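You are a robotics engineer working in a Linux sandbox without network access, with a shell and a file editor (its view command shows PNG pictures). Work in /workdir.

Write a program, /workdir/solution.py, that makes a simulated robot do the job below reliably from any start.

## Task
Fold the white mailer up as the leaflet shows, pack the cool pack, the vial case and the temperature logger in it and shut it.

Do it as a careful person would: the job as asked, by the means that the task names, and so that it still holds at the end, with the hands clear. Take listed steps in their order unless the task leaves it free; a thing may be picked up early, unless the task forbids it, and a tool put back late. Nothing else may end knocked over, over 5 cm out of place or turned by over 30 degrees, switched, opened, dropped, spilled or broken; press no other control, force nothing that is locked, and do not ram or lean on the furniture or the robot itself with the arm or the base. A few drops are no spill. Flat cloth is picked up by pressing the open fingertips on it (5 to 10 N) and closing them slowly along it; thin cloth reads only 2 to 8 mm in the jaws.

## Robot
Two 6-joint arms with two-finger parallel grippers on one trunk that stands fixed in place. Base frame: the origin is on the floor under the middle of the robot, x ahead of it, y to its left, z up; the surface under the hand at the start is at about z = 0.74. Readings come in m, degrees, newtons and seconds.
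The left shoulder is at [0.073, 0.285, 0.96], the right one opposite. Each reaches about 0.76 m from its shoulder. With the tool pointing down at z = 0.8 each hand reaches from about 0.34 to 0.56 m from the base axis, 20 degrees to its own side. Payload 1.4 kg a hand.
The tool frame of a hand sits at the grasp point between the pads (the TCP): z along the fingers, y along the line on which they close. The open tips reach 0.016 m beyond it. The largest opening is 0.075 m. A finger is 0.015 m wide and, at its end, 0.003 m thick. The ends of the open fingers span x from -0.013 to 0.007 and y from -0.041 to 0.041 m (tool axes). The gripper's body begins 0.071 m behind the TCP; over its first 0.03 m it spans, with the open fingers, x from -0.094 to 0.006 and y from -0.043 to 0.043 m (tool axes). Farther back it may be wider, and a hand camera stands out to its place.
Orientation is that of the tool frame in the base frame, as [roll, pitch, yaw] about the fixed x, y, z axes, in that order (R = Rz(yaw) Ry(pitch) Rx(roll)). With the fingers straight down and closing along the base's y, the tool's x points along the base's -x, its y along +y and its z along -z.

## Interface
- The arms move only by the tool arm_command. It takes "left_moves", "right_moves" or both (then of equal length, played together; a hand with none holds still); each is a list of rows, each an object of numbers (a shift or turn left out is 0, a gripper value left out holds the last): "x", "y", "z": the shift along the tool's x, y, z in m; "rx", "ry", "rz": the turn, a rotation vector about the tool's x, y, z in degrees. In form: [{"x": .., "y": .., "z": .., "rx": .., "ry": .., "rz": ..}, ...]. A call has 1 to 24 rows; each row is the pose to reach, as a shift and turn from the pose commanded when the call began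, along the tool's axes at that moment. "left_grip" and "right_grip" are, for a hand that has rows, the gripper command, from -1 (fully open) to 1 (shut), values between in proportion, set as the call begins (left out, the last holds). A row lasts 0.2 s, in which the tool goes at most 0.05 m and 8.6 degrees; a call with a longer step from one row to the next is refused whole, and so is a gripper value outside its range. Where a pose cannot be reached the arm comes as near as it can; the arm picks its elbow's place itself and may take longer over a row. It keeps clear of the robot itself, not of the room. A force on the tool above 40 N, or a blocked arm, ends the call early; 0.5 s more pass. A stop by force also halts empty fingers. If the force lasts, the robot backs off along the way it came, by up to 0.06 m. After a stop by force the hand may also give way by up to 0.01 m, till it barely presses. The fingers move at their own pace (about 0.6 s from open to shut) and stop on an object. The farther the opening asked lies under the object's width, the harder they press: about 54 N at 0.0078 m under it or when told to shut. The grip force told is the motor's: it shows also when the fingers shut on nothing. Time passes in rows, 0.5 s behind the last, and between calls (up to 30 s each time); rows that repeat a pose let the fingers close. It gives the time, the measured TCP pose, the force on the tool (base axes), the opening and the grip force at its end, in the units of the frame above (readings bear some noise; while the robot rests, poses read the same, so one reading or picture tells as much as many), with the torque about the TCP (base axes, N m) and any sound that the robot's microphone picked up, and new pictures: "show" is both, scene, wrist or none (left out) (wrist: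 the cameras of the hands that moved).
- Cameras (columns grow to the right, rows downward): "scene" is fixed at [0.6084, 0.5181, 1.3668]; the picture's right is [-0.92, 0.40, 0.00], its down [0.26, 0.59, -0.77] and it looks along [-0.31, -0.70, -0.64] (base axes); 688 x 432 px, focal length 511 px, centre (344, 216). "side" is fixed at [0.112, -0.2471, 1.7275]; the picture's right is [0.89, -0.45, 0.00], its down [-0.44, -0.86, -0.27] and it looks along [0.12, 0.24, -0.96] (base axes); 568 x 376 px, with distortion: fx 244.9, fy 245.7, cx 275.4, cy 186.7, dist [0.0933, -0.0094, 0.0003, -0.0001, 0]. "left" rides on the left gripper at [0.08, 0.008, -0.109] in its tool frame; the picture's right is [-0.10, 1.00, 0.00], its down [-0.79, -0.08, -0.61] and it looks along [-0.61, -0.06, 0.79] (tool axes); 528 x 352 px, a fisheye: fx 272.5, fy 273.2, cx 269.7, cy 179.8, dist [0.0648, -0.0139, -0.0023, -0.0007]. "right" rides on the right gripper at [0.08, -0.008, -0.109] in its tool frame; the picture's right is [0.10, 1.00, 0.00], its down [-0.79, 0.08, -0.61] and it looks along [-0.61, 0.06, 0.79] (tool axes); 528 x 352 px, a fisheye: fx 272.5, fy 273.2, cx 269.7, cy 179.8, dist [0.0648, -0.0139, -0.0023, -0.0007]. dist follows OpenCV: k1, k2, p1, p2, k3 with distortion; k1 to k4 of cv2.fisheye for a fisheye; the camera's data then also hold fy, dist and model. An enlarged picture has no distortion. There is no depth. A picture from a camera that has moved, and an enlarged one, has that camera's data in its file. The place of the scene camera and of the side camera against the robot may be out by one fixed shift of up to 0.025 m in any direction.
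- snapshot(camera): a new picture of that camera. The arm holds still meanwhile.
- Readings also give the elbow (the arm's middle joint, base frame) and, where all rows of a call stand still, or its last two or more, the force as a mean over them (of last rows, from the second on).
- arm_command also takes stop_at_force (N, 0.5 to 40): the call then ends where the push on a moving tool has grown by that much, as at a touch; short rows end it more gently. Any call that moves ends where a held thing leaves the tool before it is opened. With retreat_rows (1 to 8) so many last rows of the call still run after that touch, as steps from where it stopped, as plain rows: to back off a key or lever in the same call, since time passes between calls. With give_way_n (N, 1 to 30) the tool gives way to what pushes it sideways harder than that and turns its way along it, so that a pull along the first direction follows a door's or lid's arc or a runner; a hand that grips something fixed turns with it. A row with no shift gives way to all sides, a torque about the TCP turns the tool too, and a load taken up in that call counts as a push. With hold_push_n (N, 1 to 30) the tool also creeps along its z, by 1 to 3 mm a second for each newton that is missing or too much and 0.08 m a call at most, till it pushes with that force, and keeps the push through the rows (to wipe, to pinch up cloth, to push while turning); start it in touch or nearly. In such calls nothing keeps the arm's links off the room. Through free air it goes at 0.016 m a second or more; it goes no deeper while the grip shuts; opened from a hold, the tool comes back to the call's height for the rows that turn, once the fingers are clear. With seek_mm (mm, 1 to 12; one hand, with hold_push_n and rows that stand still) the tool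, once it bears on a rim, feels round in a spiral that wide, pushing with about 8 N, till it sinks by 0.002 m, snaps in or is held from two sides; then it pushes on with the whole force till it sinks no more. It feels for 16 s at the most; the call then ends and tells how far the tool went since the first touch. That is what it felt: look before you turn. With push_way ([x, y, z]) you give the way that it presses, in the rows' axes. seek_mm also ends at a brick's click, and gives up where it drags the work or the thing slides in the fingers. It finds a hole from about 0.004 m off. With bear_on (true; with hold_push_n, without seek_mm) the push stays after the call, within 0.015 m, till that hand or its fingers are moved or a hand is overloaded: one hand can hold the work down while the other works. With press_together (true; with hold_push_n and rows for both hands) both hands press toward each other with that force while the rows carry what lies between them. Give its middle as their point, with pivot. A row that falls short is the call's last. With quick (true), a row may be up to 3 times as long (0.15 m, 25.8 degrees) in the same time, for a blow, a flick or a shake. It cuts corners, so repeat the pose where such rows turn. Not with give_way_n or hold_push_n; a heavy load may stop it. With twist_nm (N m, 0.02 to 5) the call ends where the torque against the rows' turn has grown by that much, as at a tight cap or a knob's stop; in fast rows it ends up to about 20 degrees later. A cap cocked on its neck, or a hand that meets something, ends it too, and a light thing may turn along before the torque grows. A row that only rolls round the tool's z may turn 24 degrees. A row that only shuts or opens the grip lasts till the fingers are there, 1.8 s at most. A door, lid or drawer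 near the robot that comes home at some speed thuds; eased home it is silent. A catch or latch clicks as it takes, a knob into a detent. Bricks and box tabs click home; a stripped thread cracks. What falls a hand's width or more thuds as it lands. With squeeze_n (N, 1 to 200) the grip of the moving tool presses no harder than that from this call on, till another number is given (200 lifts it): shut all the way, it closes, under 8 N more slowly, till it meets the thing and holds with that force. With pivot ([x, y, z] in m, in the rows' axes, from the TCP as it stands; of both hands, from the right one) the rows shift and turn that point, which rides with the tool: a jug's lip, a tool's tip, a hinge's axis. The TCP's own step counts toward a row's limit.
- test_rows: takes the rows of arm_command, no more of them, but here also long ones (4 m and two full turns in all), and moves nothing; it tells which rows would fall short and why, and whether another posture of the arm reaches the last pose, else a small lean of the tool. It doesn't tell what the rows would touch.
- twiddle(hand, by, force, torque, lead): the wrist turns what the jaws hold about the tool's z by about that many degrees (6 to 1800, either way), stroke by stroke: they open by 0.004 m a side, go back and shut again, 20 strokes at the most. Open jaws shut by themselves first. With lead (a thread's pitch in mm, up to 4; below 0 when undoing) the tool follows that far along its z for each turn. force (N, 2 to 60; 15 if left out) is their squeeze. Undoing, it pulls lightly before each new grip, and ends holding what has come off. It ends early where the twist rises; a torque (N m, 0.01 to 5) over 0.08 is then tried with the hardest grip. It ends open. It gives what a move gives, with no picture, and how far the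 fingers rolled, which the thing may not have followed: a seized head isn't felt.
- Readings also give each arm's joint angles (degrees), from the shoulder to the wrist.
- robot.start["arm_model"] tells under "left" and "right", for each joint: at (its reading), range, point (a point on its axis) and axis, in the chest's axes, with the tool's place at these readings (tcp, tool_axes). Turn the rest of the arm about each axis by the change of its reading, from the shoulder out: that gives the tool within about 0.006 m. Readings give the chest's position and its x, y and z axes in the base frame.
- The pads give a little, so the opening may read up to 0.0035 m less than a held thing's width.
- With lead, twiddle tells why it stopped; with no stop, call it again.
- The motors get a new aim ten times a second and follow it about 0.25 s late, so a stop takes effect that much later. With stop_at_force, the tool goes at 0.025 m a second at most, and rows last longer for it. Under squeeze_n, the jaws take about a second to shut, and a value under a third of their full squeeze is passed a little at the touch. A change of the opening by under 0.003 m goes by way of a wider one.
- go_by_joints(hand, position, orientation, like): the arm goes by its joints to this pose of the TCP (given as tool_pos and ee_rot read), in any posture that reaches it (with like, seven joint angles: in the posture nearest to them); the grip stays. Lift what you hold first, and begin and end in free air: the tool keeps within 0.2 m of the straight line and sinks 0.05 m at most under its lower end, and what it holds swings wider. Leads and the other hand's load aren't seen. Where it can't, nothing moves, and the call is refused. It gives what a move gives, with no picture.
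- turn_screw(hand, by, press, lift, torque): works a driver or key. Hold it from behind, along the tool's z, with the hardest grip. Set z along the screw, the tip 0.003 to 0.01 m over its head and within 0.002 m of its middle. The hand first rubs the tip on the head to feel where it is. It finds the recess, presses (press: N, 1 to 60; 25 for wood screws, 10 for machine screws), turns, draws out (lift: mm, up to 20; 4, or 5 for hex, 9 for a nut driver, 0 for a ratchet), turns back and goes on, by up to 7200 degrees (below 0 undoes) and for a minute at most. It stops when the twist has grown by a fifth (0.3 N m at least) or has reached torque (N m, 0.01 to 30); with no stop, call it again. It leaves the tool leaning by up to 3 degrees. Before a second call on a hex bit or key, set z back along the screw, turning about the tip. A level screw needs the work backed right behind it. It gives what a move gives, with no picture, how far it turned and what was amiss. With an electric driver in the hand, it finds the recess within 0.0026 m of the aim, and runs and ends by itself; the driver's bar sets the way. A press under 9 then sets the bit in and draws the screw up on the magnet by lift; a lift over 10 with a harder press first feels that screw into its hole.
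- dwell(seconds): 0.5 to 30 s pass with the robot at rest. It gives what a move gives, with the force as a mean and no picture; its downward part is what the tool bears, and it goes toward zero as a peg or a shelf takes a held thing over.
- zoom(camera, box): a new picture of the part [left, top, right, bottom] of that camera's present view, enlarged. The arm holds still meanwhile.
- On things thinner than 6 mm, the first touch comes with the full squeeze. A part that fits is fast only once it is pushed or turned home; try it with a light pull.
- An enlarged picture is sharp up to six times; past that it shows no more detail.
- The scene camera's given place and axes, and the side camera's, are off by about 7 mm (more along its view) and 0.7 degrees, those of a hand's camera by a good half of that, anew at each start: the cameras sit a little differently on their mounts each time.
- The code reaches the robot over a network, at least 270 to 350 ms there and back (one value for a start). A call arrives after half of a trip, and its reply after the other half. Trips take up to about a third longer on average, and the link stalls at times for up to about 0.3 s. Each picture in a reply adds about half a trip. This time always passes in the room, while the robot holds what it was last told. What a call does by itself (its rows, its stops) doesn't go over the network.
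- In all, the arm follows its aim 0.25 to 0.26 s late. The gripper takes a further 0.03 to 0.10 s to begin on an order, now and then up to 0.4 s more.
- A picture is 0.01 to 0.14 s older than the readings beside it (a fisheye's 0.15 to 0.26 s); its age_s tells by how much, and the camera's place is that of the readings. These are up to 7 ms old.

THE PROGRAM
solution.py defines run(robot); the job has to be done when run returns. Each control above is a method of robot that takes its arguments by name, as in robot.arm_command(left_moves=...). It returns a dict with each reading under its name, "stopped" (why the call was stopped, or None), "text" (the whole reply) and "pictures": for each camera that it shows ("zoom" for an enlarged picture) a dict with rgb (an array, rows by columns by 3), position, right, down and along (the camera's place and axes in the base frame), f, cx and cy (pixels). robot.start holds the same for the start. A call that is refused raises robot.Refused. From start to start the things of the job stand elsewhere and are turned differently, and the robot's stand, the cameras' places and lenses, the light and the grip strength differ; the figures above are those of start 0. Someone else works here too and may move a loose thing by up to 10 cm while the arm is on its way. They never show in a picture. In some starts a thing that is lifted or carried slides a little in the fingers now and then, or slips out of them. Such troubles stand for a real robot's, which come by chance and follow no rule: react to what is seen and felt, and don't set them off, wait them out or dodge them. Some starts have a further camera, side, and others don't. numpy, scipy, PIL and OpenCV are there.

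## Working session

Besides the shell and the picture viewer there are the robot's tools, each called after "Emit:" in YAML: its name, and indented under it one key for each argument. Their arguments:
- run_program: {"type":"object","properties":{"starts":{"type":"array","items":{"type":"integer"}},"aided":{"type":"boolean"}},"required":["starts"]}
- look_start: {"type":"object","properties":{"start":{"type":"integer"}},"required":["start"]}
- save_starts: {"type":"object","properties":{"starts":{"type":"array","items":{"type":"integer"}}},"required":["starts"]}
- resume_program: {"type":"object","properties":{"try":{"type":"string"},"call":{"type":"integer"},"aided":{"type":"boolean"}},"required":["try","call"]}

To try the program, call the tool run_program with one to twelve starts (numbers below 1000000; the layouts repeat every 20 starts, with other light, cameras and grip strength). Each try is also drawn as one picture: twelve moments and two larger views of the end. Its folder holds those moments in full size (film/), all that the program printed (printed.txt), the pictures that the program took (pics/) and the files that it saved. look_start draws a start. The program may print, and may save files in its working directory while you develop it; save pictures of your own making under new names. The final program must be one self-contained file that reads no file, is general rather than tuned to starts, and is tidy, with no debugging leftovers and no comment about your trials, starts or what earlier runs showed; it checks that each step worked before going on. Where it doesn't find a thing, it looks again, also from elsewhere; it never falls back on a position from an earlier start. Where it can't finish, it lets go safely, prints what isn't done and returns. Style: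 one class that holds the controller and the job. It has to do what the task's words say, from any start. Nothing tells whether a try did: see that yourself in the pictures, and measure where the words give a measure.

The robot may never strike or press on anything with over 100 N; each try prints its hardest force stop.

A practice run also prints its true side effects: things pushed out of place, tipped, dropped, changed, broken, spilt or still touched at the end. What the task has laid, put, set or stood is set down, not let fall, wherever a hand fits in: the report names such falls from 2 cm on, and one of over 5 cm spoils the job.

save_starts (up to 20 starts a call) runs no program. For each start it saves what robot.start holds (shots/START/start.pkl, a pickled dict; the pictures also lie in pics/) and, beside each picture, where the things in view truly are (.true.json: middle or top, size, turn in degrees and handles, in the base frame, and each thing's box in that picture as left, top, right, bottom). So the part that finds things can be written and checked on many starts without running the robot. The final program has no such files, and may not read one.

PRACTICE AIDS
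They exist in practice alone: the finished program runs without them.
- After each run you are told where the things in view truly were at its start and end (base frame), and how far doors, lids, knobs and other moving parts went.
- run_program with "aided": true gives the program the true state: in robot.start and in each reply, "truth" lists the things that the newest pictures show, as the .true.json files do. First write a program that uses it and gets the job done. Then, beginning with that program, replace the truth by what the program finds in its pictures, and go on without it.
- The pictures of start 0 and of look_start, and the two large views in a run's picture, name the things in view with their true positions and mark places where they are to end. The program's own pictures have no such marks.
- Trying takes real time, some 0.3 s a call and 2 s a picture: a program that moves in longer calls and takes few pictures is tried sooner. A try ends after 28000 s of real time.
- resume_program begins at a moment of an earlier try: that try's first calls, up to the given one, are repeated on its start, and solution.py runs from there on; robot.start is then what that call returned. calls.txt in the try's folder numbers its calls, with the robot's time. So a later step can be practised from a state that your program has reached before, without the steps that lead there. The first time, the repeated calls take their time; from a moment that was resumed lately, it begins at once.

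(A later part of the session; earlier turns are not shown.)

```bash
cd /workdir; wc -l exp2.py exp3.py; cat exp2.py
```

```text
  228 exp2.py
  101 exp3.py
  329 total
from job import *
UP=np.array([0,0,1.])
def tilt(front=0,out=0): return np.array([np.tan(np.radians(front)),-np.tan(np.radians(out)),-1])
class J2(Job):
    def hold(d,h,u,v,w=75,f=(0,0,-20),out=25,front=0,bias=0,hi=60):
        z,x=tilt(front,out),(0,1,0)
        def W(ww,f=(0,0,0)):
            G=d.W(h,(u,v,ww),z,x,f); d.at[h]=d.at[h]+np.array([0,bias*np.sign(G[0][0,1]),0]); return G
        d.mv(h,W(hi),w=w); d.mv(h,W(12),W(4),W(4,f),hold=1); d.show('hold',[h])
    def pry(d,h,o,e,L,x,N=12,top=45,rows=2,P=3,ft=2,pitch=(0,0,0),key=None,lat=(0,0,0)):
        o,e=np.array(o,float),np.array(e,float); z=-UP+pitch
        W=lambda r,w,f=(0,0,0): d.W(h,o+e*(r+3)+UP*w,z,x,f)
        d.mv(h,W(L+12,50),w=0); d.to(h,W(L+7,8)[0])
        d.mv(h,W(L+5,1,-P*UP),hold=1); a=d.where(h)
        d.mv(h,W(L,1,-N/2*e-P*UP),W(L,0.5,-N*e-P*UP+lat),step=0.015,hold=1); b=d.where(h)
        def E(a):
            c,n=cs(a); return W(L*c,0.5+L*n,(-N*c-ft*n)*e+(-N*n+ft*c)*UP+lat)
        d.mv(h,*[E(a) for a in np.linspace(0,top,rows+1)[1:]],step=0.05,turn=8.5); c=d.where(h); d.angles(); mid=d.ang.get(key)
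        d.mv(h,W(L+10,55)); A=d.angles()
        d.log(d.n,key,dict(N=N,rows=rows),'down',a,'push',b,'lift',c,'mid',mid,'rest',d.ang.get(key),'|',A)
    def arc(d,h,o,e,L,z,x,slope,M,dep=12,along=0,lead=0):
        """function a -> waypoint of the closed fingertips pushing a flap round"""
        o,e=np.array(o,float),np.array(e,float); D=lambda a: e*cs(a)[0]+UP*cs(a)[1]
        R=ori(z,x)
        def W(a,k=1,dep=dep,off=0,dv=0):
            n=D(a+90); p=o+UP*1.5+L*D(a)-dep*D(max(a,slope))-(1.5+off)*n
            p=p-n*(3*abs(R[:,1]@n)+6.5*abs(R[:,0]@n)); p[2]=max(p[2],3*abs(R[2,1])+6.5*abs(R[2,0])); p[1]+=dv
            return d.W(h,p,z,x,k*((M/(L-dep)*1000+lead)*n-(along if a<slope else 0)*D(a)))
        return W
    def pry1(d,h,o,e,L,x,key,P=22,N=11,roll=24,PB=4,rows=3,gap=4,pitch=0,wo=75):
        o,e=np.array(o,float),np.array(e,float); m=np.array([1,SG[h],1])
        def W(r,w,t,f=0,pb=0,wd=75):
            c,n=cs(t); G=d.W(h,o+e*r+UP*(w+6.5*cs(pitch)[1]),(-UP*c+e*n)*cs(pitch)[0]-np.array(x)*cs(pitch)[1],x,-f*UP,finger=-e,w=wd)
            if f: d.at[h]=d.at[h]*[1,1-2*pb/f,1]
            return G
        r=L+gap-75
        d.mv(h,W(r,45,-2.3),w=75,squeeze_n=200); d.to(h,W(r,12,-2.3)[0])
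        d.mv(h,W(r,4,-2.3),W(r,3,-2.3,P,PB),hold=1); a=d.where(h)
        d.mv(h,W(r+1,3,-2.3,P,PB,wd=73),w=0,squeeze_n=N,hold=3); w0=d.r[h+'_gripper_width']*1000; f0=np.array(d.r[h+'_wrist_force'])
        wd=max(w0,60)
        d.mv(h,*[W(L-wd,3,t,P,-2,wd=wd) for t in np.linspace(-2.3,roll,rows+1)[1:]],turn=8.5,step=0.05); w1=d.r[h+'_gripper_width']*1000; d.angles(); mid=d.ang.get(key); f1=np.array(d.r[h+'_wrist_force'])
        d.mv(h,W(L-wd,3,roll,P/2,0,wd=wd),W(L-wd,3,roll/2,3,0,wd=wd),w=75,squeeze_n=200); d.mv(h,W(r,45,0)); A=d.angles()
        d.log(d.n,key,dict(P=P,N=N,roll=roll),'down',a,'w',round(w0,1),round(w1,1),'f',f0,f1,'mid',mid,'rest',d.ang.get(key),'|',A); d.refit()

    def lidarc(d,h,out=58):
        z,x=(0,-cs(out)[1],-cs(out)[0]),(-1,0,0); R=ori(z,x)
        def W(a,v,r=118,f=0,off=0,push=0):
            c,n_=cs(a); n=np.array([-n_,0,c]); p=np.array([51.5+r*c,v,1.5+r*n_])-n*(1.5+off+3*abs(R[:,1]@n)+6.5*abs(R[:,0]@n))
            p[2]=max(p[2],3*abs(R[2,1]))
            return d.W(h,p,z,x,f*n+[0,-push,0])
        return W
    def shovel(d,h,out=64):
        def W(a,v,r=118,n=0,f=0,push=0):
            c,n_=cs(a)
            return d.W(h,(51.5+r*c-n*n_,v,n*c+r*n_),(0,-cs(out)[1],-cs(out)[0]),(-c,0,-n_),(-f*n_,-push,f*c),finger=(n_,0,-c),w=75)
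        return W
    def drag(d,h,u,v,du,dv=0,w=75,out=44):
        d.hold(h,u,v,w=w,f=(0,0,-7),out=out)
        z,x=tilt(0,out),(0,1,0); n=np.hypot(du,dv)
        d.mv(h,d.W(h,(u,v,4),z,x,(3*du/n,3*dv/n,-7)),d.W(h,(u+du,v+dv,4),z,x,(3*du/n,3*dv/n,-7)),step=0.01); d.show('drag',[h]); d.lift(h,40); d.F=d.F@T([du/1000,dv*SG[h]/1000,0],np.eye(3)); d.refit()
    def see(d,name):
        A={}
        for c in ('side','scene'):
            r=d.robot.snapshot(camera=c); d.n+=1; d.angles(r); A.update(d.ang)
        d.log(d.n,'SEE',name,' '.join(f'{k}={v}' for k,v in sorted(A.items()) if k=='pos' or abs(v)>0.5))
    def raise_lid(d):
        d.pry1('right',(170,82.3,0),(0,1,0),50.2,(-1,0,0),'Rw',N=9,P=20,pitch=22,roll=22)
        W=d.shovel('right')
        d.mv('right',W(0,150,n=40),w=75)
        d.hold('left',-25,60,w=40,out=42)
        d.to('right',W(0,142,n=10)[0]); d.mv('right',W(0,140,n=2.7,f=-1),hold=1)
        d.mv('right',W(0,115,n=2.7,f=-0.5,push=1.5),W(0,85,n=3.5,push=2.5),W(0,66,n=4,push=4),W(15,66,f=2,push=1),step=0.009); d.show('15')
        d.mv('right',*[W(a,66,f=2.5) for a in (30,45,60,75,90,100)],step=0.02); d.show('102')
        d.mv('right',*[W(a,66) for a in (90,75,60,44)],W(44,160)); d.show('out')
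    def home(d,h,w=None):
        d.mv(h,d.W(h,(-70,250,150),(0,0,-1),(-1,1,0)),w=w)
    def soft(d,h,n):
        M,P,A,_=d.arm[h].K.chain(d.qn[h]); c=M[:3,:3]@d.at[h]/1000+M[:3,3]; t=np.cross(A,c-P)@(d.F[:3,:3]@n)
        return (t*t/KP*(1+FLEX)).sum()*1000
    def fold(d,h,o,e,k,R,rad,a0,a1,F,Fmax=lambda a:12,step=16,along=lambda a:0,tol=2,name='',floor=True):
        """o crease point, e flat direction, k raised direction; R(a)->(z,x); rad(a) radius of the tip"""
        o,e,k=[np.array(v,float) for v in (o,e,k)]; D=lambda a: e*cs(a)[0]+k*cs(a)[1]; m=np.array([1,SG[h],1])
        def off(a):
            Q=ori(*R(a)); n=D(a+90); return 1.5+3*abs(Q[:,1]@n)+6.5*abs(Q[:,0]@n)
        def W(a,f):
            p=o+rad(a)*D(a)-off(a)*D(a+90); Q=ori(*R(a)); p[2]=max(p[2],3*abs(Q[2,1])+6.5*abs(Q[2,0]))
            return d.W(h,p,*R(a),f*D(a+90)-(along(a) if f else 0)*D(a))
        a=a0; mid=(a0+a1)/2
        for it in range(20):
            b=min(a+step,a1); d.mv(h,W(b,F),step=0.012,hold=1)
            p=d.where(h)*m-o; r=np.hypot(p@e,p@k); a=(np.degrees(np.arctan2(p@k,p@e))-mid+180)%360-180+mid; a+=np.degrees(np.arcsin(min(1,off(a)/r)))
            d.angles(); d.log(d.n,name,f'to {b:.0f} F {F:.1f} -> a {a:.1f} r {r:.1f} side {p@np.cross(e,k):.1f}',np.array(d.r[h+'_wrist_force']),name,d.ang.get(name),d.ang.get('pos'))
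            if a>a1-tol or (b==a1 and F>=Fmax(a)): break
            F=float(np.clip(F+(2.5 if b==a1 else 0.8)*np.radians(b-a)*r/max(d.soft(h,D(a+90)*m),1.2),0.5,Fmax(a)))
        return W
    def fold2(d,h,o,e,k,L,R,rad,a0,a1,F,Fmax=lambda a:12,step=16,tol=2,name='',top=1e9,gain=0.8,slide=99,along=lambda a:0,**kw):
        o,e,k=[np.array(v,float) for v in (o,e,k)]; D=lambda a: e*cs(a)[0]+k*cs(a)[1]; m=np.array([1,SG[h],1])
        def off(a,r):
            Q=ori(*R(a)); X=FING@Q.T; ok=(X@D(a)+r<=max(L,r+1))&(X[:,2]+o[2]<=top)
            return 1.5+(X[ok]@D(a+90)).max()
        def W(a,f,r=None,gap=0):
            r=rad(a) if r is None else r
            p=o+r*D(a)-(off(a,r)+gap)*D(a+90); p[2]=max(p[2],-(FING@ori(*R(a))[2]).min())
            return d.W(h,p,*R(a),f*D(a+90)-(along(a) if f else 0)*D(a))
        def run():
            a=a0; mid=(a0+a1)/2; r=rad(a0); f=F
            for it in range(25):
                b=min(a+step,a1); d.mv(h,W(b,f,np.clip(rad(b),r-slide,r+slide)),step=0.012,hold=1)
                p=d.where(h)*m-o; rr=np.hypot(p@e,p@k); a=t=(np.degrees(np.arctan2(p@k,p@e))-mid+180)%360-180+mid
                for _ in range(3): r=rr*cs(a-t)[0]; a=t+np.degrees(np.arcsin(min(0.9,off(min(a,b),r)/rr)))
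                d.angles(); d.log(d.n,name,f'to {b:.0f} F {f:.1f} -> a {a:.1f} r {r:.1f} side {p@np.cross(e,k):.1f}',np.array(d.r[h+'_wrist_force']),name,d.ang.get(name),d.ang.get('pos'))
                if a>a1-tol or (b==a1 and f>=Fmax(a)): break
                f=float(np.clip(f+(2*gain if b==a1 else gain)*np.radians(b-a)*rr/max(d.soft(h,D(a+90)*m),1.2),0,Fmax(a)))
        return W,run
def _fing():
    P=[]
    for dd in np.arange(0,70,2.):
        th=np.interp(dd,[0,28,68],[3,7,24])
        for x in np.linspace(np.interp(dd,[0,50,60,70],[-8,-53,-70,-95]),5,12): P+=[(x+1,th,-dd),(x+1,-th,-dd)]
    return np.array(P)
FING=_fing()
def SW(d,h,v,w,t,p,wd,f=(0,0),u=-4):
    """inner finger's pad edge at (v,w); t outward tilt, p pitch to the front"""
    z=np.array([cs(p)[1],-cs(t)[1]*cs(p)[0],-cs(t)[0]*cs(p)[0]]); k=6*cs(p)[1]
    return d.W(h,(u,v+k*cs(t)[1],w+k*cs(t)[0]),z,(-1,0,0),(0,f[0],f[1]),finger=(0,-1,0),w=wd)
def inner(phi,r):
    c,n=cs(phi); p=np.array([93.4,60.5])+6.6*np.array(cs(45+phi/2))+r*np.array([c,n]); N=np.array([-n,c])
    return p-1.5*N,N
def boxhold(d,g,v=35,f=18):
    d.mv(g,d.W(g,(-30,150,150),tilt(18,30),(0,1,0)),w=0); d.hold(g,18,v,w=0,out=30,front=18,hi=100,f=(0,0,-f))
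I=np.interp
def ears(d,h):
    g=OTHER[h]; S=h[0].upper(); boxhold(d,g,v=36)
    W,go=d.fold2(h,(51.5,90,18),(0,1,0),(-1,0,0),48,lambda a:(tilt(I(a,[30,100],[-4,18]),54),(-1,0.1,0)),lambda a:37,-25,102,1.2,Fmax=lambda a:4,name=S+'be',top=48,step=35,tol=5)
    d.mv(h,d.W(h,(60,230,100),tilt(0,54),(-1,0.1,0)),d.W(h,(95,170,30),tilt(-4,54),(-1,0.1,0)),W(-45,0,gap=8),w=0)
    go()
    d.mv(h,*[W(a,0) for a in (80,55,30)],d.W(h,(25,175,45),tilt(10,50),(-1,0.1,0)))
    W,go=d.fold2(h,(51.5,90,22),(0,1,0),(-1,0,0),48,lambda a:(tilt(I(a,[30,90],[22,30]),I(a,[40,110],[45,32])),(0,1,0)),lambda a:37,40,168,1.0,Fmax=lambda a:4,name=S+'be',top=48,step=35,tol=3)
    d.mv(h,d.W(h,(15,200,60),tilt(22,45),(0,1,0)),d.W(h,(45,155,28),tilt(22,45),(0,1,0)),W(15,0,gap=3))
    go()
    d.mv(h,*[W(a,0) for a in (140,115,90,70)]); d.lift(h,55)
    W,go=d.fold2(h,(-51.5,90,16),(0,1,0),(1,0,0),48,lambda a:(tilt(I(a,[40,120],[18,0]),I(a,[0,60],[32,40])),(0,1,0)),lambda a:38,-40,164,1.2,Fmax=lambda a:4,name=S+'fe',top=48,step=35,tol=3)
    d.mv(h,d.W(h,(-100,125,85),tilt(18,32),(0,1,0)),W(-55,0,gap=5))
    go()
    d.mv(h,*[W(a,0) for a in (140,115,90,70)]); d.lift(h,65); d.home(h); d.show('done',[]); d.lift(g,110); d.home(g); d.refit()
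def front(d,top=155):
    d.pry1('right',(-51.5,30,0),(-1,0,0),59,(0,1,0),'F',roll=22)
    z=tilt(33,18)
    d.mv('right',d.W('right',(-125,28,45),z,(0,1,0)),w=0)
    d.hold('left',27,45,w=28,out=42,f=(-2,0,-26),bias=-10)
    d.mv('right',d.W('right',(-120,28,4),z,(0,1,0)),hold=1)
    d.mv('right',d.W('right',(-108,28,4),z,(0,1,0),(2,0,-0.5)),step=0.01,hold=1)
    W,go=d.fold2('right',(-51.5,28,1.5),(-1,0,0),(0,0,1),59,lambda a:(z,(0,1,0)),lambda a:I(a,[45,80],[57,47]),8,top,4.5,Fmax=lambda a:I(a,[130,140],[8,26]),along=lambda a:I(a,[20,50],[1.5,0]),name='F',slide=4,step=20); go()
    d.mv('right',*[W(a,0) for a in (145,130,110,90,70)],d.W('right',(-100,80,110),z,(0,1,0))); d.show('off',[]); d.home('right')
    d.lift('left'); d.home('left'); d.refit()
def back(d,top=160):
    d.hold('left',-5,148,w=75,out=44)
    W=d.lidarc('right')
    d.mv('right',d.W('right',(100,260,110),tilt(0,58),(-1,0,0)),W(28,180,r=105),w=0); d.mv('right',W(28,60,r=105))
    W=d.fold('right',(51.5,55,1.5),(1,0,0),(0,0,1),lambda a:(tilt(0,I(a,[105,135],[58,20])),(-1,0,0)),lambda a:I(a,[45,90,105,130],[105,80,66,45]),32,top,2,Fmax=lambda a:I(a,[130,140],[7,26]),name='B',tol=1.5,step=20)
    d.mv('right',*[W(a,0) for a in (145,130,110,90,70)]); d.mv('right',d.lidarc('right')(70,190,r=90),d.W('right',(20,260,130),tilt(0,45),(-1,0,0))); d.show('off',[]); d.home('right')
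    d.mv('left',d.aim('left'),d.W('left',(-5,190,70),tilt(0,44),(0,1,0))); d.home('left'); d.refit()
def side(d,h,r0=18,pics=False):
    g=OTHER[h]; S=h[0].upper()
    def sh(n):
        d.angles(); d.log(d.n,n,d.where(h),diff(d.aim(h),d.now(h))[:3],np.array(d.r[h+'_wrist_force']),'w',round(d.r[h+'_gripper_width']*1000,1),*[f'{k}={d.ang.get(k)}' for k in ('F','B',S+'o',S+'t',S+'i','pos')],*[f'{k}:{v}' for k,v in d.r.items() if 'sound' in k or 'hear' in k])
    pic=lambda n: d.pic(n,(0,90*SG[h],40),100)
    boxhold(d,g)
    d.mv(h,SW(d,h,250,80,58,12,0),SW(d,h,235,6,58,12,0),w=0); d.mv(h,SW(d,h,208,3,58,12,0),step=0.012)
    P=lambda a,R,t,p,wd=0,f=1: SW(d,h,93.4+R*cs(a)[0],1.5+R*cs(a)[1],t,p,wd,(-f*cs(a)[1],f*cs(a)[0]))
    d.mv(h,P(12,108,58,12),P(30,102,52,18),P(40,100,46,22),step=0.02)
    d.mv(h,P(55,96,44,25,64),w=64,hold=2)
    d.mv(h,P(70,90,42,28,64),P(88,82,42,28,64,2),step=0.02); sh('90')
    for phi,r,t,wd,f in ((125,r0,42,64,4),(150,r0,42,64,4.5),(172,r0+2,40,64,4.5),(180,38,38,61,2.5),(195,40,32,54,2.5),(215,40,24,44,2.5),(235,40,15,33,2),(252,40,7,22,1),(266,40,0,12,0)):
        p,N=inner(phi,r); p=p-N*3*max(0,cs(phi+t-90)[0])
        d.mv(h,SW(d,h,*p,t,28,wd,f*N-[3*(phi>175),0]),w=wd,step=0.012,hold=1,squeeze_n=25); sh(str(phi))
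    d.mv(h,SW(d,h,85.3,20,0,28,9.6,(-3,0)),w=0,hold=5); sh('pinch')
    if d.r[h+'_gripper_width']>0.011: d.mv(h,SW(d,h,85.3,20,0,28,9.6,(-3,-6)),w=0,hold=5,squeeze_n=200); sh('hard')
    d.mv(h,SW(d,h,85.3,20,0,28,9.6,(0,0)),w=max(25,d.r[h+'_gripper_width']*1000+15),hold=2,squeeze_n=200); sh('open'); d.lift(h,70); d.home(h); d.lift(g,100); d.home(g); d.refit()
def upright(d,h):
    z,x=tilt(5,54),(-1,0.1,0)
    d.mv(h,d.W(h,(60,230,100),z,x),d.W(h,(88,150,40),z,x),d.W(h,(85,78,40),z,x),w=0); d.mv(h,d.W(h,(55,78,40),z,x,(-1.5,0,0)),step=0.008,hold=2); d.show('B',[h])
    d.mv(h,d.W(h,(85,78,40),z,x),step=0.008); d.mv(h,d.W(h,(88,150,40),z,x),d.W(h,(20,230,100),z,x)); d.show('B',[h])
    z,x=tilt(18,32),(0,1,0)
    d.mv(h,d.W(h,(-90,150,90),z,x),d.W(h,(-80,78,45),z,x)); d.mv(h,d.W(h,(-54,78,45),z,x,(1.5,0,0)),step=0.008,hold=2); d.show('F',[h])
    d.mv(h,d.W(h,(-80,78,45),z,x),step=0.008); d.mv(h,d.W(h,(-90,150,90),z,x)); d.show('F',[h]); d.home(h)
def side2(d,h,r0=14,U=28,PP=48):
    g=OTHER[h]; S=h[0].upper()
    def sh(n):
        d.angles(); d.log(d.n,n,d.where(h),diff(d.aim(h),d.now(h))[:3],np.array(d.r[h+'_wrist_force']),'w',round(d.r[h+'_gripper_width']*1000,1),*[f'{k}={d.ang.get(k)}' for k in ('F','B',S+'o',S+'t',S+'i','pos')],*[f'{k}:{v}' for k,v in d.r.items() if 'sound' in k or 'hear' in k])
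    pic=lambda n: d.pic(n,(0,90*SG[h],40),100)
    d.mv(h,SW(d,h,250,80,58,12,0,u=10),SW(d,h,235,6,58,12,0,u=10),w=0); d.mv(h,SW(d,h,208,3,58,12,0,u=10),step=0.012)
    P=lambda a,R,t,p,wd=0,f=1,u=10: SW(d,h,93.4+R*cs(a)[0],1.5+R*cs(a)[1],t,p,wd,(-f*cs(a)[1],f*cs(a)[0]),u=u)
    d.mv(h,P(12,108,58,12),P(30,102,52,24,u=10),P(40,100,46,30,u=10),step=0.02); sh('40')
    d.mv(h,P(55,94,44,34,64,u=10),w=64,hold=2); sh('55')
    d.mv(h,P(65,80,42,34,64,1,u=10),step=0.02); sh('65')
    d.mv(h,P(78,72,42,34,64,1,u=10),step=0.02); sh('78')
    d.mv(h,P(90,70,42,34,64,2,u=10),step=0.02); sh('90')
    for top,r,t,wd,f,T_ in ((20,8,42,64,7,0),(40,8,42,64,7,1),(60,10,42,64,6,2),(80,12,38,64,6,3),(95,14,32,64,6,3.5),(105,16,25,64,6,3.5)):
        D=np.array(cs(110+top)); N=np.array(cs(200+top)); p=np.array([93.4,60.5])+6.6*np.array(cs(90+top))+r*D-1.5*N
        d.mv(h,SW(d,h,*p,t,34,wd,f*N+T_*D,u=10),step=0.012,hold=1); sh('t%d'%top)
    for phi,r,t,wd,f in ((205,38,28,50,2.5),(215,40,24,44,2.5),(230,42,17,38,2)):
        p,N=inner(phi,r); p=p-N*3*max(0,cs(phi+t-90)[0])
        d.mv(h,SW(d,h,*p,t,34,wd,f*N-[3*(phi>175),0],u=U),w=wd,step=0.012,hold=1,squeeze_n=15); sh(str(phi))
    d.mv(h,SW(d,h,78,22,6,34,22,(-2,0),u=U),SW(d,h,85.3,20,0,34,9.6,(-2,0),u=U),w=0,hold=4,step=0.02); sh('pinch')
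    d.mv(h,SW(d,h,85.3,12,0,34,9.6,(-2,-10),u=U),step=0.012,hold=2); sh('press')
    pic('pressed')
    d.mv(h,SW(d,h,85.3,16,0,34,9.6,(0,0),u=U),w=max(30,d.r[h+'_gripper_width']*1000+15),hold=2,squeeze_n=200); sh('open'); d.lift(h,70); d.home(h); d.lift(g,100); d.home(g); d.refit()
def side3(d,h,U=18,PP=40):
    g=OTHER[h]; S=h[0].upper()
    def sh(n):
        d.angles(); d.log(d.n,n,d.where(h),diff(d.aim(h),d.now(h))[:3],np.array(d.r[h+'_wrist_force']),'w',round(d.r[h+'_gripper_width']*1000,1),*[f'{k}={d.ang.get(k)}' for k in ('F','B',S+'o',S+'t',S+'i','pos')])
    boxhold(d,g)
    d.mv(h,SW(d,h,250,80,58,12,0,u=0),SW(d,h,235,6,58,12,0,u=0),w=0); d.mv(h,SW(d,h,208,3,58,12,0,u=0),step=0.012)
    P=lambda a,R,t,p,wd=0,f=1,u=10: SW(d,h,93.4+R*cs(a)[0],1.5+R*cs(a)[1],t,p,wd,(-f*cs(a)[1],f*cs(a)[0]),u=u)
    d.mv(h,P(12,108,58,12,u=0),P(30,102,52,24,u=5),P(40,100,46,30),step=0.02); sh('40')
    d.mv(h,P(55,94,44,36,64),w=64,hold=2); sh('55')
    d.mv(h,P(65,80,42,PP,64,1,u=14),P(78,72,42,PP,64,1,u=U),P(90,69,42,PP,64,2,u=U),step=0.02); sh('90')
    for top,r,t,wd,f,T_ in ((20,8,42,64,7,0),(40,8,42,64,7,1),(60,10,42,64,6,2),(80,12,38,64,6,3),(95,14,32,64,6,3.5),(105,16,25,64,6,3.5)):
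        D=np.array(cs(110+top)); N=np.array(cs(200+top)); p=np.array([93.4,60.5])+6.6*np.array(cs(90+top))+r*D-1.5*N
        d.mv(h,SW(d,h,*p,t,PP,wd,f*N+T_*D,u=U),step=0.012,hold=1); sh('t%d'%top)
    for phi,r,t,wd,f in ((205,38,24,50,2.5),(215,40,16,44,2.5),(230,44,6,40,2)):
        p,N=inner(phi,r); p=p-N*3*max(0,cs(phi+t-90)[0])
        d.mv(h,SW(d,h,*p,t,PP,wd,f*N-[3*(phi>175),0],u=U),w=wd,step=0.012,hold=1,squeeze_n=25); sh(str(phi))
    d.mv(h,SW(d,h,73,18,0,PP,22,(-1,0),u=U),SW(d,h,85.3,20,7,PP,9.6,(0,0),u=U),w=0,hold=4,step=0.02); sh('pinch')
    for t,f in ((0,0),(-8,4),(-15,6),(0,0)):
        d.mv(h,SW(d,h,85.3,19,t,PP,9.6,(0,-f),u=U),step=0.012,hold=2); sh('roll%d'%t)
    d.mv(h,SW(d,h,85.3,19,0,PP,9.6,(0,0),u=U),w=35,hold=2,squeeze_n=200); sh('open'); d.lift(h,70); d.home(h); d.lift(g,100); d.home(g); d.refit()
```

```bash
cd /workdir; cat exp3.py; cat solution.py
```

```text
from exp2 import *
def WH(d,g,w,wd,ff=0): return SW(d,g,90.1-wd/2,w,0,30,wd,(0,-ff),u=-10)
def wallhold(d,g,f=14):
    W=lambda *a: WH(d,g,*a)
    d.mv(g,W(110,40),w=40); d.mv(g,W(38,40),hold=1); d.mv(g,W(38,9.6),w=0,squeeze_n=30,hold=4); d.mv(g,W(38,9.6,f),hold=1); d.show('wallhold',[g])
def wallfree(d,g):
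    W=lambda *a: WH(d,g,*a)
    d.mv(g,W(38,9.6)); d.mv(g,W(38,9.6),w=40,hold=2,squeeze_n=200); d.mv(g,W(110,40)); d.home(g)
def lidframe(b):
    D=np.array([cs(b)[0],0,cs(b)[1]]); return np.array([51.5,0,1.5])+59*D,D
V=np.array([0,1.,0])
def wing(d,h,b=86,out=68,s=48,end=24,fw=10):
    L,D=lidframe(b); N=np.array([-D[2],0,D[0]]); z=-V*cs(out)[1]-D*cs(out)[0]-N*cs(fw)[1]
    def W(n,v,wd,f=(0,0)): return d.W(h,L+s*D+n*N+(82.3+v)*V,z,-D,f[0]*N+f[1]*V,finger=N,w=wd)
    sh=lambda n: (d.show(n,[h]),d.log('   width',round(d.r[h+'_gripper_width']*1000,1)))
    d.mv(h,d.W(h,(20,200,170),(0.2,-1,-0.8),(0,1,-1)),W(-25,100,50),w=50); d.mv(h,W(-25,36,50)); sh('behind')
    for A in ((10,35),(60,85),(105,120)):
        d.mv(h,*[W(38*cs(a)[1]-2*cs(a)[0],38*cs(a)[0]+2*cs(a)[1],50,(2.2*cs(a)[0],-2.2*cs(a)[1])) for a in A],step=0.02,hold=1); sh('a%d'%A[-1])
    d.mv(h,W(31,-28,42,(0,-2)),W(15,-38,end),w=end,step=0.008,hold=3); sh('pinch')
    d.pic('pinch',(30,SG[h]*50,100),130)
    d.mv(h,W(15,-38,end),w=55,hold=2); d.mv(h,W(45,10,50),W(45,100,50)); sh('out')
    d.mv(h,d.W(h,(20,200,170),(0.2,-1,-0.8),(0,1,-1))); d.home(h)
def tuck(d,h,b=86,be=45,top=80,back=22):
    def W(a,v=36,r=24,bk=0):
        L,_=lidframe(b); D=np.array([cs(b-bk)[0],0,cs(b-bk)[1]]); K=L+99.6*D
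        Dt=np.array([cs(b+a)[0],0,cs(b+a)[1]]); return d.W(h,K+r*Dt+v*V,-V*cs(be)[0]-Dt*cs(be)[1],V)
    sh=lambda n: (d.show(n,[h]),d.log('   width',round(d.r[h+'_gripper_width']*1000,1)))
    O=lambda a,k,**kw: W(a,36+k*cs(be)[0],24+k*cs(be)[1],**kw)
    d.mv(h,d.W(h,(0,220,220),(0.3,-1,-1),(0,1,0)),O(0,60),w=60); d.mv(h,W(0),hold=1); sh('straddle')
    d.mv(h,W(0),w=0,hold=4,squeeze_n=40); sh('clamp')
    d.mv(h,*[W(a) for a in (15,30,45)],hold=1); sh('45')
    d.mv(h,*[W(a,bk=back*(a-45)/(top-45)) for a in (60,75,top)],hold=1); sh('top')
    pass
    d.mv(h,*[W(a,bk=back*(a-45)/(top-45)) for a in (75,60,52)]); d.mv(h,W(52,bk=3),w=40,hold=2,squeeze_n=200); d.mv(h,O(52,70,bk=3)); sh('out'); d.home(h)
def wing(d,h,out=68,s=48,end=15,fw=10,r=39):
    m=np.array([1,SG[h],1]); L,D=lidframe(89); N=np.array([-D[2],0,D[0]]); z=-V*cs(out)[1]-D*cs(out)[0]-N*cs(fw)[1]; o=L+s*D+82.3*V
    def W(n,v,wd,f=(0,0)): return d.W(h,o+n*N+v*V,z,-D,f[0]*N+f[1]*V,finger=N,w=wd)
    sh=lambda n: (d.show(n,[h]),d.log('   width',round(d.r[h+'_gripper_width']*1000,1)))
    lean=lambda a: I(a,[70,115],[6,0])
    d.mv(h,d.W(h,(20,200,170),(0.2,-1,-0.8),(0,1,-1)),W(-30,100,50),w=50); d.mv(h,W(-30,r,50)); sh('behind')
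    a,f=0,2.8
    for it in range(12):
        b=min(a+22,120); c,n=cs(b); k=I(b,[0,90],[4.5,1.5])
        d.mv(h,W(lean(b)+r*n-k*c,r*c+k*n,50,(f*c,-f*n)),step=0.012,hold=1)
        p=d.where(h)*m-o; pn,pv=p@N-lean(b),p@V; rr=np.hypot(pn,pv); a=np.degrees(np.arctan2(pn,pv)+k/rr)
        d.angles(); d.log(d.n,f'to {b:.0f} F {f:.1f} -> a {a:.1f} r {rr:.1f}',np.array(d.r[h+'_wrist_force']),*[f'{k}={d.ang.get(k)}' for k in (h[0].upper()+'w','B','lid','pos')])
        if a>112: break
        f=float(np.clip(f+0.8*np.radians(b-a)*rr/max(d.soft(h,(N*cs(a)[0]-V*cs(a)[1])*m),1.2),1,5))
    d.mv(h,W(30,-28,42,(0,-2)),W(10,-38,end),w=end,step=0.008,hold=3); sh('pinch')
    d.mv(h,W(10,-38,end),w=60,hold=2); d.mv(h,W(50,-5,60),W(50,100,60)); sh('out')
    d.mv(h,d.W(h,(20,200,170),(0.2,-1,-0.8),(0,1,-1))); d.home(h)
def chain2(th,ta,b=34,B=89):
    Hh=np.array([51.5,1.5])+59*np.array(cs(B)); K=Hh+99.6*np.array(cs(th)); P=K+b*np.array(cs(th+ta))+1.5*np.array(cs(th+ta-90))
    A=np.array([[-(P-K)[1],(P-K)[0]],[-(P-Hh)[1],(P-Hh)[0]]])
    return P,np.linalg.solve(A,[np.clip(3.3*(ta-51),0,160),np.clip(12*(th-88),0,170)]),Hh
def CW(d,h,P,t,wd,f=(0,0),rear=False,out=18,v=8):
    z=np.array([cs(t)[1]*cs(out)[0],-cs(out)[1],-cs(t)[0]*cs(out)[0]]); k=6*cs(out)[1]
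    return d.W(h,(P[0]-k*cs(t)[1],v,P[1]+k*cs(t)[0]),z,(0,1,0),(f[0],0,f[1]),finger=(1 if rear else -1,0,0),w=wd)
def tophold(d,g,f=15):
    z=tilt(0,50); W=lambda w,ff=0: d.W(g,(-8,85.5,w),z,(0,1,0),(0,0,-ff))
    d.mv(g,d.W(g,(-8,130,110),z,(0,1,0)),w=50); d.to(g,W(73)[0]); d.mv(g,W(68),W(68,f),hold=1); d.show('tophold',[g])
def shut(d,h):
    def sh(n):
        d.angles(); d.log(d.n,n,d.where(h),np.array(d.r[h+'_wrist_force']),'w',round(d.r[h+'_gripper_width']*1000,1),*[f'{k}={d.ang.get(k)}' for k in ('F','B','lid','tuck','Lw','Rw','pos')])
    P,_,_=chain2(83,51,B=83); d.mv(h,CW(d,h,(-20,215),10,55,v=120),CW(d,h,P+[4,20],16,55,v=20),w=55); sh('above')
    c=np.zeros(2)
    for th,ta,t,wd,B in ((86,58,12,55,85),(95,70,7,55,89),(108,80,5,55,90),(120,90,5,52,90),(128,101,9,48,90),(136,110,14,45,90),(148,110,25,45,90),(160,110,36,45,90)):
        P,F,Hh=chain2(th,ta,B=B); G=CW(d,h,P,t,wd,F+c); d.mv(h,G,w=wd,step=0.012,hold=1)
        e=diff(d.now(h),G[0])[:3]@d.F[:3,:3]; c=np.clip(c+0.7*e[[0,2]]*[0.25,0.5],-3,3); sh(f'{th} {ta} P{P} F{F} e{e}')
        if th in (148,): d.pic(str(th),(0,0,80),130)
    R=lambda th,c=62: Hh+c*np.array(cs(th))+1.5*np.array(cs(th-90))
    d.mv(h,CW(d,h,R(162),36,45,(1,-3.5),True),step=0.012,hold=1); sh('rear')
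    d.mv(h,CW(d,h,R(164),15,70,(0,-3.5),True),w=70,step=0.012,hold=1); sh('level')
    d.mv(h,CW(d,h,R(180),10,70,(0,-6),True),step=0.008,hold=1); sh('down')
    d.mv(h,CW(d,h,R(180),10,70,(0,-12),True),step=0.008,hold=1); sh('hard'); d.pic('hard',(0,0,60),130)
    d.lift(h,60); sh('off'); d.home(h)
def cage(th,ta,b,t,B=90.5):
    Hh=np.array([51.5,1.5])+59*np.array(cs(B)); D=np.array(cs(th)); K=Hh+99.6*D; nf=np.array(cs(th+ta-90)); nr=np.array(cs(th-90)); P=K+b*np.array(cs(th+ta))+1.5*nf
    y=np.array(cs(t)); wd=(1.5-(P-Hh)@nr)/(y@nr); c=(P+wd*y-Hh)@D
    Nf=np.clip(3.3*(ta-51),0,160)/b; Nr=max(0,(170-Nf*(b+99.6*cs(ta)[0]))/c)
    return P,wd,-Nf*nf-Nr*nr,P+wd*y
def shut(d,h):
    def sh(n):
        d.angles(); d.log(d.n,n,d.where(h),np.array(d.r[h+'_wrist_force']),'w',round(d.r[h+'_gripper_width']*1000,1),*[f'{k}={d.ang.get(k)}' for k in ('F','B','lid','tuck','pos')])
    P,_,_=chain2(83,51,B=83); d.mv(h,CW(d,h,(-20,215),10,50,v=120),CW(d,h,P+[4,20],16,50,v=20),w=50); sh('above')
    c=np.zeros(2)
    def step(n,P,t,wd,F,rear=False):
        nonlocal c
        G=CW(d,h,P,t,wd,F+c,rear); d.mv(h,G,w=wd,step=0.012,hold=1)
        e=diff(d.now(h),G[0])[:3]@d.F[:3,:3]; c=np.clip(c+0.7*e[[0,2]]*[0.25,0.4],-3,3); sh(f'{n} P{P} wd{wd:.1f} F{F} e{e}')
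    for th,ta,t,wd,B in ((86,58,12,50,85),(95,68,7,50,89),(108,76,3,50,90),(120,84,0,50,90)):
        P,F,Hh=chain2(th,ta,B=B); step(f'{th} {ta}',P,t,wd,F)
    for th,ta,b,t in ((130,90,34,0),(137,99,32,5),(143,107,30,10),(149,111,29,15),(156,109,27,19),(163,105,25,22)):
        P,wd,F,Rr=cage(th,ta,b,t); step(f'{th} {ta}',P,t,wd,F)
    d.pic('in',(0,0,80),130)
    R=lambda th,c=(Rr-Hh)@cs(163): Hh+c*np.array(cs(th))+1.5*np.array(cs(th-90))
    c*=0; d.mv(h,CW(d,h,R(166),0,wd,(0,-4.5),True),step=0.012,hold=1); sh('level')
    d.mv(h,CW(d,h,R(166),0,72,(0,-4.5),True),w=72,step=0.012,hold=1); sh('open')
    d.mv(h,CW(d,h,R(180),5,72,(0,-6),True),step=0.008,hold=1); sh('down')
    d.mv(h,CW(d,h,R(180),5,72,(0,-12),True),step=0.008,hold=1); sh('hard'); d.pic('hard',(0,0,60),130)
    d.lift(h,60); sh('off'); d.home(h)
import sys; sys.path.insert(0,'/workdir')
from exp3 import *
def run(robot):
    d=J2(robot,state=('046_start9',297))
    tophold(d,'left'); shut(d,'right'); d.lift('left',60); d.mv('left',d.W('left',(-100,330,150),(0,0,-1),(-1,1,0)))
    d.see('lid'); d.pic('end',(0,0,50),120); robot.dwell(seconds=20); d.n+=1; d.see('later')
    d.save()
```

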